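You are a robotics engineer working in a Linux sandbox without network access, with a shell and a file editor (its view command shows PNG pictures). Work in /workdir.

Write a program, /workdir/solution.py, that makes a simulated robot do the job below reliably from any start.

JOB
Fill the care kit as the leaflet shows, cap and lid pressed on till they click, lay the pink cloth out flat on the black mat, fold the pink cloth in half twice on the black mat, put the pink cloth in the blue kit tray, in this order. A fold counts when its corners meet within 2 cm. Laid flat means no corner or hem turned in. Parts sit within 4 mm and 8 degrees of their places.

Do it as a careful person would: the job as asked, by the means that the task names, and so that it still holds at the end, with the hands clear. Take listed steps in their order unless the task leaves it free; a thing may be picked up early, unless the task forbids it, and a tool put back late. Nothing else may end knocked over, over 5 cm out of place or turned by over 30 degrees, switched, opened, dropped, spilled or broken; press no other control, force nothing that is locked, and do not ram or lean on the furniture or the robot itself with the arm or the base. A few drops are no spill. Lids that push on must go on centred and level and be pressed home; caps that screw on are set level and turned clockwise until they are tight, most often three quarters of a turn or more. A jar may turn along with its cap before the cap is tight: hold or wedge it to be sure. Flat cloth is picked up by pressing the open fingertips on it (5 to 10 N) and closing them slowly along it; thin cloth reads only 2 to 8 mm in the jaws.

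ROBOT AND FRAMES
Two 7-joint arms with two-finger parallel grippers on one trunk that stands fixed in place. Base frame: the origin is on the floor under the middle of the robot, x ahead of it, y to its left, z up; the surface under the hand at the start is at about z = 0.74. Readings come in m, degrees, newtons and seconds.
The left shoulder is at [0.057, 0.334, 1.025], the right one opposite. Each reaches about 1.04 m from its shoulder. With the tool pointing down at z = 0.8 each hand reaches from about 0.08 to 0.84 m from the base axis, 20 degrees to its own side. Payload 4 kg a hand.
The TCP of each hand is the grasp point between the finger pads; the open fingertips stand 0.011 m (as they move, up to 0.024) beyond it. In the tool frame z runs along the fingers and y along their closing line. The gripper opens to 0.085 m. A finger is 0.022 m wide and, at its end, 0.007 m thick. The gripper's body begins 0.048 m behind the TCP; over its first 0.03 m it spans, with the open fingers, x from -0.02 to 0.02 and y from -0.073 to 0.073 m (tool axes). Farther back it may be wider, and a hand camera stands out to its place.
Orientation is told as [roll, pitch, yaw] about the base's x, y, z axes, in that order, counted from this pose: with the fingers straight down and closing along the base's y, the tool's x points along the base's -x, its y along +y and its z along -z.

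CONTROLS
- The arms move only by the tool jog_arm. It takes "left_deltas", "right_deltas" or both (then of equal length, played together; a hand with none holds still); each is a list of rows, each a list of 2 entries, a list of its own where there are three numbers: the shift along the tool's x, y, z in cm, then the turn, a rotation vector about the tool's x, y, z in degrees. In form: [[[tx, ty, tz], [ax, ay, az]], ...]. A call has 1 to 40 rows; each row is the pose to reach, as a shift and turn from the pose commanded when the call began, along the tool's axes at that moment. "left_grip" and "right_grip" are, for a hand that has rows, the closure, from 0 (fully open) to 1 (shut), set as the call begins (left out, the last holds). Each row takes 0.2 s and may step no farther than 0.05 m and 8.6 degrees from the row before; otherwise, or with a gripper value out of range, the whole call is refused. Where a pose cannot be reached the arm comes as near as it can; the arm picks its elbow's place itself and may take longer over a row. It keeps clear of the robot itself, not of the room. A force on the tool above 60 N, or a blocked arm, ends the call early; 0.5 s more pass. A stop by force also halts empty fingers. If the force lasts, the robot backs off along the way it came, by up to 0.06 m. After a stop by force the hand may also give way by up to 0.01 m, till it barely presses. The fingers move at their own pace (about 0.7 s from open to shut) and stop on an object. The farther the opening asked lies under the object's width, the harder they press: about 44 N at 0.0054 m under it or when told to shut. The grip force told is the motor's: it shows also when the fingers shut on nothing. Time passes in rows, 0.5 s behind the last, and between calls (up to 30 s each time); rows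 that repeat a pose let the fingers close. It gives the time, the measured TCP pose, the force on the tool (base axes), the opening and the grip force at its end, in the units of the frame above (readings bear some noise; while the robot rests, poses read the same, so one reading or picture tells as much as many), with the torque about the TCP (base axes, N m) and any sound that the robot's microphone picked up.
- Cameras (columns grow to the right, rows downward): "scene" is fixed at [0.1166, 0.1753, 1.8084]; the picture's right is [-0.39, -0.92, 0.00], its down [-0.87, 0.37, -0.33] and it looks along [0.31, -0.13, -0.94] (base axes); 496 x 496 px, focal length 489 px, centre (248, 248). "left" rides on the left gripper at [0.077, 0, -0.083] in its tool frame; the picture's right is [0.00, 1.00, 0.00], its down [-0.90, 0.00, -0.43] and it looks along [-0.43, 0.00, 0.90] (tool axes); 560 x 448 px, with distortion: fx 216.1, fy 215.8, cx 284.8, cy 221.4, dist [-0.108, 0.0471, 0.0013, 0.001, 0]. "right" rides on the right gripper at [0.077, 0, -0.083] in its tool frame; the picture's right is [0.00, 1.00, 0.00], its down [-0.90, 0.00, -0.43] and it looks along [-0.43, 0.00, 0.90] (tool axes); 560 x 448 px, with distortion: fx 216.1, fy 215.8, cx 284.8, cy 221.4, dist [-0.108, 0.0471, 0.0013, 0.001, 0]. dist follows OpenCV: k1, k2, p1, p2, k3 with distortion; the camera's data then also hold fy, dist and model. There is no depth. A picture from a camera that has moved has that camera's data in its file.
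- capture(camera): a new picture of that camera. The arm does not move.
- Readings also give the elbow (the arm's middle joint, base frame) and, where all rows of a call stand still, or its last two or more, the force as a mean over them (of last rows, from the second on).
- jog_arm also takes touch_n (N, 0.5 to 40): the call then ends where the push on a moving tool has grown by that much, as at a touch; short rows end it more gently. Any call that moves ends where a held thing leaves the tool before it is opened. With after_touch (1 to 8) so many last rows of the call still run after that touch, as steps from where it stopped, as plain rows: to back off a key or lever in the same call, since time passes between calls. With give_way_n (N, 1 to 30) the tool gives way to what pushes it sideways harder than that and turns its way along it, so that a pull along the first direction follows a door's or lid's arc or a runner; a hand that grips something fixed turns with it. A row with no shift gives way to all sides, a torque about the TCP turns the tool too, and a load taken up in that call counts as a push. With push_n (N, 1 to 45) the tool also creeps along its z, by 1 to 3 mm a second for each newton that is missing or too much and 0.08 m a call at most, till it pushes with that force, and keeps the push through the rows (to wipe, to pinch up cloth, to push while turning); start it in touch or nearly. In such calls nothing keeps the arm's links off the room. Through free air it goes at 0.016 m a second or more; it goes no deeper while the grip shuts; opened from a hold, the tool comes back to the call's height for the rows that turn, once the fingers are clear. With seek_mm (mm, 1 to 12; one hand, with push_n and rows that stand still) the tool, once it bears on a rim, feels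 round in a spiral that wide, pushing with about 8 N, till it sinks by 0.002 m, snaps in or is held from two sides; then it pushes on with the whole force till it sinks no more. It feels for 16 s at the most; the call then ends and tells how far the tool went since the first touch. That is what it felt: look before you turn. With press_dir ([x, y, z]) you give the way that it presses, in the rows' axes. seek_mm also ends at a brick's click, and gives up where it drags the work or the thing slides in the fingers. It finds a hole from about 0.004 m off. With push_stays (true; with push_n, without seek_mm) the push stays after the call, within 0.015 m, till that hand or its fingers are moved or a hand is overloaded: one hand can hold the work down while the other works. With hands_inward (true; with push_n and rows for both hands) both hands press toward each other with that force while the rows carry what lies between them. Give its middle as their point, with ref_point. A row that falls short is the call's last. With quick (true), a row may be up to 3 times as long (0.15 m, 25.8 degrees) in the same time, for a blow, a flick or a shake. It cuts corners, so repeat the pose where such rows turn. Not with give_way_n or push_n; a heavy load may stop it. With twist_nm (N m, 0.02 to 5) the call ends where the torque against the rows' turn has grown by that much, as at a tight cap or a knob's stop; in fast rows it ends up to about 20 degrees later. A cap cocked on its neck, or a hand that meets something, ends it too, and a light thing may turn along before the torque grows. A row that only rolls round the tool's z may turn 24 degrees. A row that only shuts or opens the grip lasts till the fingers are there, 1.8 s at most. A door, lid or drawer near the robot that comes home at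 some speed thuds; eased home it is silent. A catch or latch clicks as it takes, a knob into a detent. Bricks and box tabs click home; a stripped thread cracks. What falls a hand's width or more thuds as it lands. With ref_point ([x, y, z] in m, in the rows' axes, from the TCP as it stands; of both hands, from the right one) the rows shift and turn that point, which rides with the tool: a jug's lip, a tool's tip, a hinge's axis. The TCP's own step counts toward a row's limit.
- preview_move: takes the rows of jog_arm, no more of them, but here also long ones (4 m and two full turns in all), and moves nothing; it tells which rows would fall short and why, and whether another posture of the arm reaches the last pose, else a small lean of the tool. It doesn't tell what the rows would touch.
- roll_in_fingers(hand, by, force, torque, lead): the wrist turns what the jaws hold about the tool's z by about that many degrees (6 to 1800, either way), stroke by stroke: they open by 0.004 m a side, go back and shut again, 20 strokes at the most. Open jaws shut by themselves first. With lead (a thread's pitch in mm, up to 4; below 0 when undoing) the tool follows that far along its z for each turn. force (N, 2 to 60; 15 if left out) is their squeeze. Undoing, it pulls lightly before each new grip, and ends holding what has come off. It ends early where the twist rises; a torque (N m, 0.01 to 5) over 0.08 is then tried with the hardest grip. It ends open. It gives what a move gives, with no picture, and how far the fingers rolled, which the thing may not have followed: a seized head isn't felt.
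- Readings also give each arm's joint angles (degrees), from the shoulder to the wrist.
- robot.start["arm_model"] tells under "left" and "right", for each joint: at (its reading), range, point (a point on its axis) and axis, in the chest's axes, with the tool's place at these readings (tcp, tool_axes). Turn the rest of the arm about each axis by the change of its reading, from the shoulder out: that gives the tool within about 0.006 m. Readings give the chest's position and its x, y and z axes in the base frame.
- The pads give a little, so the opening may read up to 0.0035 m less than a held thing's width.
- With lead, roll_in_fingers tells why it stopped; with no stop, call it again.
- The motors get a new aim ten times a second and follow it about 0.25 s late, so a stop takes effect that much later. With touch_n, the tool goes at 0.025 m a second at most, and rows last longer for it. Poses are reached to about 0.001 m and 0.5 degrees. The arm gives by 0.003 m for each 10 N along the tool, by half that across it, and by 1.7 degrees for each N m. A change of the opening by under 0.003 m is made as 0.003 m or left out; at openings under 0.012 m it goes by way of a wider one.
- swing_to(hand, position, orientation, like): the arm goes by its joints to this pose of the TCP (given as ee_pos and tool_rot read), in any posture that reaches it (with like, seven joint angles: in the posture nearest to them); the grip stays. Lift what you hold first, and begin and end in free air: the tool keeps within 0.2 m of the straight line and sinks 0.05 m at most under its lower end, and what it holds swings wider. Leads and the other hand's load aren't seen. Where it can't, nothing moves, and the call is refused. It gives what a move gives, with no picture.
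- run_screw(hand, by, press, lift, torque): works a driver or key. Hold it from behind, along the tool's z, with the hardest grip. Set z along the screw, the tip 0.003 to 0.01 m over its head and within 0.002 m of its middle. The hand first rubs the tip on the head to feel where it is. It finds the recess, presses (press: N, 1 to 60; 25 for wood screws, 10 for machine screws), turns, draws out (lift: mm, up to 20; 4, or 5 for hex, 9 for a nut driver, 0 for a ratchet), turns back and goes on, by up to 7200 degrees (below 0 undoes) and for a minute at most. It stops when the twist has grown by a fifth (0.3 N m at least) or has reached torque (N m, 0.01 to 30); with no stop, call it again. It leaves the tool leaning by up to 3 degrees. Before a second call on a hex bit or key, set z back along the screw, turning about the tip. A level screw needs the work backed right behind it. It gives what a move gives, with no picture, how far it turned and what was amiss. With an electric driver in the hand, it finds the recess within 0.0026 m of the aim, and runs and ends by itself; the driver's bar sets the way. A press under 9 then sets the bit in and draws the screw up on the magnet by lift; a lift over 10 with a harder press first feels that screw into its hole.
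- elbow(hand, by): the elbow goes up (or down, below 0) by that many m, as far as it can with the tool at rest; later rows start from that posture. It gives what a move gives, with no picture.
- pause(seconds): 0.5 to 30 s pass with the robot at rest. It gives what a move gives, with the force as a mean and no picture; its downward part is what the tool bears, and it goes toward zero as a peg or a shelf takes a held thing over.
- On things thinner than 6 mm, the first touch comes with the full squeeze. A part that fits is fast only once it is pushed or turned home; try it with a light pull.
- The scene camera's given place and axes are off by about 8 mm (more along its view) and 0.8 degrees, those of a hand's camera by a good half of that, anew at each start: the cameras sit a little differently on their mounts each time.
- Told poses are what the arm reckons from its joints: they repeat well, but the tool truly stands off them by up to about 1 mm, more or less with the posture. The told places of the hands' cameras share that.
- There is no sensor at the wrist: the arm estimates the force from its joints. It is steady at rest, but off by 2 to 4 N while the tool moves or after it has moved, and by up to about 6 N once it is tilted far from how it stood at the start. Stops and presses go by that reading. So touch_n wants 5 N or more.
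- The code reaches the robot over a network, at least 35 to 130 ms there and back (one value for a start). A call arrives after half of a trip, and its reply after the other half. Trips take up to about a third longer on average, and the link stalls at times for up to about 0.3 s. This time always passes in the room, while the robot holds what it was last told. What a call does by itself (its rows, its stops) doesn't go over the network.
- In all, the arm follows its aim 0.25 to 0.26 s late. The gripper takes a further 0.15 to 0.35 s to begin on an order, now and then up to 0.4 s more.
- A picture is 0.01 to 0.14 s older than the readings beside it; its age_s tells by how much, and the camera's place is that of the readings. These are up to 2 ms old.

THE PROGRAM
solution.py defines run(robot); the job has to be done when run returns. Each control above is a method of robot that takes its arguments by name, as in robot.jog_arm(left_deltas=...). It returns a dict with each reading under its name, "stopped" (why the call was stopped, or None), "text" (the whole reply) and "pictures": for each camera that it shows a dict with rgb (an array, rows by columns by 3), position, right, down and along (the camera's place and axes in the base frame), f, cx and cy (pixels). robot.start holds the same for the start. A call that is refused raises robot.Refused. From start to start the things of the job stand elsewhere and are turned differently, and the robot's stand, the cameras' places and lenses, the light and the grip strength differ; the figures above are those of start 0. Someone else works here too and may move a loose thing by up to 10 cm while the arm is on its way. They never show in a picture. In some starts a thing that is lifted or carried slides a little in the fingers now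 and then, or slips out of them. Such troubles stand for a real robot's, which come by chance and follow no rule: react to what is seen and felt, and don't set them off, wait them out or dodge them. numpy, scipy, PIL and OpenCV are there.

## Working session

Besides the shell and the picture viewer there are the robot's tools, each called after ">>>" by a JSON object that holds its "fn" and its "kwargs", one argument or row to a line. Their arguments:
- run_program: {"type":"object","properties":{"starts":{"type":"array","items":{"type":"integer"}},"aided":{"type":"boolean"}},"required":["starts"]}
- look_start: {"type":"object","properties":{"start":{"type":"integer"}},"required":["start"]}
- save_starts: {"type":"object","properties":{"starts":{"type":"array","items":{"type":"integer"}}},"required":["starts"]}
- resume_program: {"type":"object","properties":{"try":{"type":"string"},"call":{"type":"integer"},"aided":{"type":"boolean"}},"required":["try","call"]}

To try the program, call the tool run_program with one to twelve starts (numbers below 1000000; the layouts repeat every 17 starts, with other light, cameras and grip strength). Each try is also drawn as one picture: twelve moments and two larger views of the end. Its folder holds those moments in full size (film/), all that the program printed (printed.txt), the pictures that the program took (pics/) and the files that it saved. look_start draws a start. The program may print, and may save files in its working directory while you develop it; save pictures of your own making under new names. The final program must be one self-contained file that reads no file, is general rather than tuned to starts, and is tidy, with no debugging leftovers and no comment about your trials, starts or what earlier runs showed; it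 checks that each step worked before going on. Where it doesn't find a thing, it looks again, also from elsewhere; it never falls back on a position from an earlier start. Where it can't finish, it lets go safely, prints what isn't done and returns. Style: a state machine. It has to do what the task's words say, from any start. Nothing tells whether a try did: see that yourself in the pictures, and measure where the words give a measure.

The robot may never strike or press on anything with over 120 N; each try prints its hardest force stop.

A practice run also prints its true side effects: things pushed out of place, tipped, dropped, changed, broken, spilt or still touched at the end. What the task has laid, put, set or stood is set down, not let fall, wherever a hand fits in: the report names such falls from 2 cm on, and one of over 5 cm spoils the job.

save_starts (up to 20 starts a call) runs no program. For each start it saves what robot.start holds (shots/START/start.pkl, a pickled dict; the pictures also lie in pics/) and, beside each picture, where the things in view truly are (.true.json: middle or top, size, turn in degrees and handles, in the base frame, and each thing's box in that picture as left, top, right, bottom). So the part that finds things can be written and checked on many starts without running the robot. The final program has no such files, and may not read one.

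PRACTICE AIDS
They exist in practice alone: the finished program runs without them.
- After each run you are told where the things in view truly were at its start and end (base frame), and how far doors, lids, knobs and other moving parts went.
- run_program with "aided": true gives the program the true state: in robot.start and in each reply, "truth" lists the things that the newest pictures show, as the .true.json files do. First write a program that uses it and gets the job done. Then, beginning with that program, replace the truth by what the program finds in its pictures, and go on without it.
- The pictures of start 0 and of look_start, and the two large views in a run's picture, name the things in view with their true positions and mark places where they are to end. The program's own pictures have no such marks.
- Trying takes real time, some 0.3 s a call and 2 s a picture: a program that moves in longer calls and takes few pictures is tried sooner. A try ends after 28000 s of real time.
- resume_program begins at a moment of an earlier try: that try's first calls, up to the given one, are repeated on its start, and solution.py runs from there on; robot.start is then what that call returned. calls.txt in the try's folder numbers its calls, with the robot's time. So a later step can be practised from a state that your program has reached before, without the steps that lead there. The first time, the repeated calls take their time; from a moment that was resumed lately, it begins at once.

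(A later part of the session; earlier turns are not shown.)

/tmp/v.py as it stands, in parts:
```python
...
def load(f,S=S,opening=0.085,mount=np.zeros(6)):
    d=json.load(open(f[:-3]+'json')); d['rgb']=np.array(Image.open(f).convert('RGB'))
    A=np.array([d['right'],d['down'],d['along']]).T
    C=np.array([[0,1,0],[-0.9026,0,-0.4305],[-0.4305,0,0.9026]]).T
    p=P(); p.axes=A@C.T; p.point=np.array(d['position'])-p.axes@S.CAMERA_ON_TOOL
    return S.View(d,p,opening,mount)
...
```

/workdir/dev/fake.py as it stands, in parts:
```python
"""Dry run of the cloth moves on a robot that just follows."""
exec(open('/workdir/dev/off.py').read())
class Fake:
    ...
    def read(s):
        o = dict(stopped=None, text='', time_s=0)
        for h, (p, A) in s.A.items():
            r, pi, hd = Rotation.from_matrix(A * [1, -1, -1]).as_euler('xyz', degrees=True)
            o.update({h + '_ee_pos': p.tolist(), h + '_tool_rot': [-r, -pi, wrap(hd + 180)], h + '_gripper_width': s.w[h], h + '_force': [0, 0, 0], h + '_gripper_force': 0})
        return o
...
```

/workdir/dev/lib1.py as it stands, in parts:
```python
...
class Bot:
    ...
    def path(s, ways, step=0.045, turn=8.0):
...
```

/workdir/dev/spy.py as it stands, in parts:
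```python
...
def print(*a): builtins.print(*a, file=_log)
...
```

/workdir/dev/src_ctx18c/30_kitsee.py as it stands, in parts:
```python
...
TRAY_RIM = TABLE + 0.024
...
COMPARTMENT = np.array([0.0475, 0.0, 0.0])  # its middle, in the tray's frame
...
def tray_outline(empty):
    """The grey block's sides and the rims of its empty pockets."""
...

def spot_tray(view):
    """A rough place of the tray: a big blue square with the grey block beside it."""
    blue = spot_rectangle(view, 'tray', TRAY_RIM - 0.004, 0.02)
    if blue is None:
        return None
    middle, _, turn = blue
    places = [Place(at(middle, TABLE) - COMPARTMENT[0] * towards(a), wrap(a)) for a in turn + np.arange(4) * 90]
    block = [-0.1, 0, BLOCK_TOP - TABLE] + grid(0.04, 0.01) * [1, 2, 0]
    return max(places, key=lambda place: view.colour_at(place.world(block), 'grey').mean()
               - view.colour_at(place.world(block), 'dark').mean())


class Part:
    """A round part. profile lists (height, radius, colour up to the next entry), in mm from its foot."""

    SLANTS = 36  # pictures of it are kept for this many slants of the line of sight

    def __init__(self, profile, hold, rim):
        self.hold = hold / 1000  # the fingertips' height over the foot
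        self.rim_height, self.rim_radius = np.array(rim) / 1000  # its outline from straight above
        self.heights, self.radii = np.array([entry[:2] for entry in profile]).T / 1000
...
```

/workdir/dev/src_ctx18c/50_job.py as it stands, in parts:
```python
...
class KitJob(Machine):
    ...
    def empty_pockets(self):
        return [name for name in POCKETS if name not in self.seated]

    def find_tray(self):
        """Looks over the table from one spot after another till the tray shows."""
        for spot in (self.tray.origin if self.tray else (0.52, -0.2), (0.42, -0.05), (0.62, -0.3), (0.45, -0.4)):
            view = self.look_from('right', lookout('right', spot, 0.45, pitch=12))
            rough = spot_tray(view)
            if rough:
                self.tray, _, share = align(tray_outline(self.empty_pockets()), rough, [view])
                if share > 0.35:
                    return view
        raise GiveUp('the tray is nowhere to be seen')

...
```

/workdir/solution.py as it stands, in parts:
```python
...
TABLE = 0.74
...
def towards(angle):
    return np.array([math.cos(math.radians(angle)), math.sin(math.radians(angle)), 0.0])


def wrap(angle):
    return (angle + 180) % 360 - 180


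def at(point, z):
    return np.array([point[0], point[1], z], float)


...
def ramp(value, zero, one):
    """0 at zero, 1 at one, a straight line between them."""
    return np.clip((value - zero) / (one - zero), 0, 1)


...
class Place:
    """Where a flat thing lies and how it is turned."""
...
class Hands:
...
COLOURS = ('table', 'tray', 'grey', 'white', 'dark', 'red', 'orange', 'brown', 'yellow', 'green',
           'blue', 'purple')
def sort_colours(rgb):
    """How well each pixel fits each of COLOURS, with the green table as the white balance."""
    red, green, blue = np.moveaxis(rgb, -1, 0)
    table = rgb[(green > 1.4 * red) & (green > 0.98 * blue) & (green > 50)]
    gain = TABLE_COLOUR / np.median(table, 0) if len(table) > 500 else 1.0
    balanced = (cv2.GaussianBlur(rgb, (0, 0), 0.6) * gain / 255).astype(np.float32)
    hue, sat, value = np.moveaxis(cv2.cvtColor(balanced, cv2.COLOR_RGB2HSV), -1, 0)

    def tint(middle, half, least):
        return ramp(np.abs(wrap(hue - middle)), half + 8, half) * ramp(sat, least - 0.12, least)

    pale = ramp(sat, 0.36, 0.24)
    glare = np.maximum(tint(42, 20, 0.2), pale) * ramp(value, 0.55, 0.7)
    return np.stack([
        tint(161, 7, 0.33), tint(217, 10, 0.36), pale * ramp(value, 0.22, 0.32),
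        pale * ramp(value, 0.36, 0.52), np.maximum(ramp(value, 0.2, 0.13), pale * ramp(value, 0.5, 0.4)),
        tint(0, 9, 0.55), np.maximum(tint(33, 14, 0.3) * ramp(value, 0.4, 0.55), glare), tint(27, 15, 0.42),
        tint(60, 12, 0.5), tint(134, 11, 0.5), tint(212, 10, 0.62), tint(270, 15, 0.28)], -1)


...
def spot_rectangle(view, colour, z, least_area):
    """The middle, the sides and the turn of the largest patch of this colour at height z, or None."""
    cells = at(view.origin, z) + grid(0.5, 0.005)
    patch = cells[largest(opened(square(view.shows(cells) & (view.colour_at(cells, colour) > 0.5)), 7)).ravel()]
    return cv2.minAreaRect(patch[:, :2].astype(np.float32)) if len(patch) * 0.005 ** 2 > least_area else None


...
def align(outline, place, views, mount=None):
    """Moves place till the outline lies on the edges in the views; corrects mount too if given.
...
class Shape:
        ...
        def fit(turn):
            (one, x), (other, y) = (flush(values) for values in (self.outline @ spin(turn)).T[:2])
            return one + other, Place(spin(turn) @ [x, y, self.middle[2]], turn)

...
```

```bash
cd /workdir; cp -r src dev/src_run098; cp solution.py dev/solution_run098.py
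python3 - <<'E'
import re
p='src/30_kitsee.py'; s=open(p).read()
a=s.index('def spot_tray(view):'); b=s.index('class Part:')
s=s[:a]+'''def spot_tray(view, empty):
    """The tray's place, or None: a big blue square, with the grey block on the side where its outline fits best."""
    blue = spot_rectangle(view, 'tray', TRAY_RIM - 0.004, 0.02)
    if blue is None:
        return None
    middle, _, turn = blue
    places = [Place(at(middle, TABLE) - COMPARTMENT[0] * towards(a), wrap(a)) for a in turn + np.arange(4) * 90]
    place, _, share = max((align(tray_outline(empty), place, [view]) for place in places), key=lambda fit: fit[2])
    return place if share > 0.42 else None


'''+s[b:]
open(p,'w').write(s)
p='src/50_job.py'; s=open(p).read()
old='''            rough = spot_tray(view)
            if rough:
                self.tray, _, share = align(tray_outline(self.empty_pockets()), rough, [view])
                if share > 0.35:
                    return view
'''
new='''            tray = spot_tray(view, self.empty_pockets())
            if tray:
                self.tray = tray
                return view
'''
assert old in s
open(p,'w').write(s.replace(old,new))
E
cat src/*.py > solution.py; cp solution.py dev/solution_final.py; diff dev/solution_run098.py solution.py; python3 -m pyflakes solution.py 2>&1 | head; grep -n "'grey'\|spot_tray\|robot.start" solution.py; grep -n "def empty_pockets" -A3 solution.py; grep -n "def missing" -A3 solution.py; sed -n '/^def run/,$p' solution.py; head -8 runs/098_start183/calls.txt; ls -l --time-style=full-iso runs/098_start183/pics/{000_right,007_right,037_right,133_right}.png runs/098_start183/printed.txt
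```

```text
475,476c475,476
< def spot_tray(view):
<     """A rough place of the tray: a big blue square with the grey block beside it."""
---
> def spot_tray(view, empty):
>     """The tray's place, or None: a big blue square, with the grey block on the side where its outline fits best."""
482,484c482,483
<     block = [-0.1, 0, BLOCK_TOP - TABLE] + grid(0.04, 0.01) * [1, 2, 0]
<     return max(places, key=lambda place: view.colour_at(place.world(block), 'grey').mean()
<                - view.colour_at(place.world(block), 'dark').mean())
---
>     place, _, share = max((align(tray_outline(empty), place, [view]) for place in places), key=lambda fit: fit[2])
>     return place if share > 0.42 else None
979,983c978,981
<             rough = spot_tray(view)
<             if rough:
<                 self.tray, _, share = align(tray_outline(self.empty_pockets()), rough, [view])
<                 if share > 0.35:
<                     return view
---
>             tray = spot_tray(view, self.empty_pockets())
>             if tray:
>                 self.tray = tray
>                 return view
python3.13: No module named pyflakes
195:        self.reading = robot.start
293:COLOURS = ('table', 'tray', 'grey', 'white', 'dark', 'red', 'orange', 'brown', 'yellow', 'green',
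475:def spot_tray(view, empty):
978:            tray = spot_tray(view, self.empty_pockets())
971:    def empty_pockets(self):
972-        return [name for name in POCKETS if name not in self.seated]
973-
974-    def find_tray(self):
960:    def missing(self):
961-        return [name for name in KIT_ORDER if name not in self.seated]
962-
963-    # ---- finding the kit
def run(robot):
    hands = Hands(robot)
    kit = KitJob(hands)
    cloth = ClothJob(hands, kit)
    for job in (kit, cloth):
        try:
            job.run()
        except GiveUp as reason:
            with suppress(Interrupted, robot.Refused):
                job.recover()
            print(f'Gave up, as {reason}. Not done:', '; '.join(kit.undone() + cloth.undone()))
            return
1 7.7 s swing_to
2 13.0 s swing_to
3 13.7 s jog_arm
4 16.2 s jog_arm
5 16.2 s capture
6 18.4 s jog_arm
7 18.4 s capture
8 20.8 s jog_arm
-rw-r--r-- 1 agent agent 325739 1970-01-01 00:00:00.000000000 +0000 runs/098_start183/pics/000_right.png
-rw-r--r-- 1 agent agent 307443 1970-01-01 00:00:00.000000000 +0000 runs/098_start183/pics/007_right.png
-rw-r--r-- 1 agent agent 303870 1970-01-01 00:00:00.000000000 +0000 runs/098_start183/pics/037_right.png
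-rw-r--r-- 1 agent agent 311197 1970-01-01 00:00:00.000000000 +0000 runs/098_start183/pics/133_right.png
-rw-r--r-- 1 agent agent    372 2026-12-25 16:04:51.352549803 +0000 runs/098_start183/printed.txt
```

```bash
cd /workdir; grep -n "\.colours\b" solution.py | cut -c1-150
python3 - <<'E'
import glob
for p in glob.glob('src/*.py'):
    s=open(p).read()
    t=s.replace("""COLOURS = ('table', 'tray', 'grey', 'white', 'dark', 'red', 'orange', 'brown', 'yellow', 'green',
           'blue', 'purple')""","""COLOURS = ('table', 'tray', 'white', 'dark', 'red', 'orange', 'brown', 'yellow', 'green', 'blue', 'purple')""").replace("tint(217, 10, 0.36), pale * ramp(value, 0.22, 0.32),\n","tint(217, 10, 0.36),\n")
    if t!=s: open(p,'w').write(t); print('changed',p)
E
cat src/*.py > solution.py; cp solution.py dev/solution_final.py
python3 - <<'E'
import sys,numpy as np; sys.path[:0]=['/workdir','/workdir/dev','/tmp']
import solution as N, solution_run098 as O
from v import load
f='/workdir/runs/098_start180/pics/571_right.png'
a,b=load(f,N,0.03),load(f,O,0.03)
print(all(np.array_equal(a.colours[...,N.COLOURS.index(c)],b.colours[...,O.COLOURS.index(c)]) for c in N.COLOURS), a.colours.shape, len(N.COLOURS), N.spot_tray(a,[]))
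E
sed -i 's/for job in (kit, cloth):/for job in (kit,):/' solution.py; diff solution.py dev/solution_final.py
```

```text
329:        self.colours = sort_colours(self.rgb)
364:        return self.colours[(*self.pixels(points), COLOURS.index(colour) if isinstance(colour, str) else colour)]
498:        self.pixels, self.colours, self.weights = (
531:            total += whole * (weights * view.colour_at(points, self.colours[slant])).sum(1)
changed src/20_view.py
True (448, 560, 11) 11 Place(origin=array([ 0.47355057, -0.20978883,  0.74      ]), turn=0.02097629616936419)
1761c1761
<     for job in (kit,):
---
>     for job in (kit, cloth):
```

>>> {"fn": "resume_program", "kwargs": {
  "try": "098_start183",
  "call": 1
}}

```text
start 183: the program ran to its end; ended at 262 s after 172 calls; force stops 0; side effects: none; picture: runs/099_start183/film.png
truly, at the start (base frame, m): blue mist bottle middle [0.414, -0.303, 0.784], turned -168.0 degrees; red dust blower middle [0.722, -0.327, 0.784], turned 10.0 degrees; silver polish tin middle [0.465, -0.237, 0.755], turned -38.0 degrees; brown dropper bottle middle [0.58, -0.281, 0.774], turned -66.0 degrees; green swab tube middle [0.382, -0.113, 0.773], turned -156.0 degrees; yellow port brush middle [0.647, -0.263, 0.77], turned -47.0 degrees; orange pump cap middle [0.575, -0.377, 0.754], turned -152.0 degrees; purple tin lid middle [0.489, -0.345, 0.745], turned 131.0 degrees; pink cloth middle [0.9, 0.337, 0.762], its own corners [[0.965, 0.258, 0.758], [0.909, 0.336, 0.74], [0.902, 0.441, 0.758], [0.836, 0.232, 0.741]], 30% lying open; black mat top [0.582, 0.28, 0.74], turned -90.0 degrees; kit case top [0.622, -0.06, 0.744], turned -90.0 degrees; blue kit tray middle [0.575, -0.06, 0.752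], turned -90.0 degrees; pocketed middle frame middle [0.597, -0.475, 0.756], turned -90.0 degrees; wide parts rest middle [0.597, -0.525, 0.746], turned -90.0 degrees; copper backed screen middle [0.597, -0.575, 0.754], turned -90.0 degrees; care kit leaflet middle [0.873, -0.004, 0.873], turned -79.0 degrees
truly, at the end (base frame, m): blue mist bottle middle [0.5, 0.008, 0.788], turned -145.0 degrees; red dust blower middle [0.496, -0.06, 0.788], turned 32.0 degrees; silver polish tin middle [0.497, -0.124, 0.759], turned -25.0 degrees; brown dropper bottle middle [0.453, 0.008, 0.778], turned -41.0 degrees; green swab tube middle [0.45, -0.052, 0.777], turned -175.0 degrees; yellow port brush middle [0.447, -0.116, 0.774], turned -45.0 degrees; orange pump cap middle [0.5, 0.008, 0.824], turned -119.0 degrees; purple tin lid middle [0.497, -0.124, 0.774], turned -117.0 degrees; pink cloth middle [0.9, 0.337, 0.762], its own corners [[0.965, 0.258, 0.758], [0.909, 0.336, 0.74], [0.902, 0.441, 0.758], [0.836, 0.232, 0.741]], 30% lying open; black mat top [0.582, 0.28, 0.74], turned -90.0 degrees; kit case top [0.622, -0.059, 0.744], turned -90.0 degrees; blue kit tray middle [0.574, -0.06, 0.752], turned -90.0 degrees
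```

```bash
cd /workdir; ls -d runs/099* ; ls runs/099*/
```

```text
runs/099_start183
calls.txt
film
film.png
pics
printed.txt
solution.py
```

```bash
cd /workdir; cp dev/solution_final.py solution.py; cat src/*.py | cmp - solution.py && grep -n "for job in" solution.py && python3 -c "import solution; print('imports', solution.run)"; cat runs/099_start183/printed.txt
```

```text
1761:    for job in (kit, cloth):
imports <function run at 0x7fdafb2c80e0>
```

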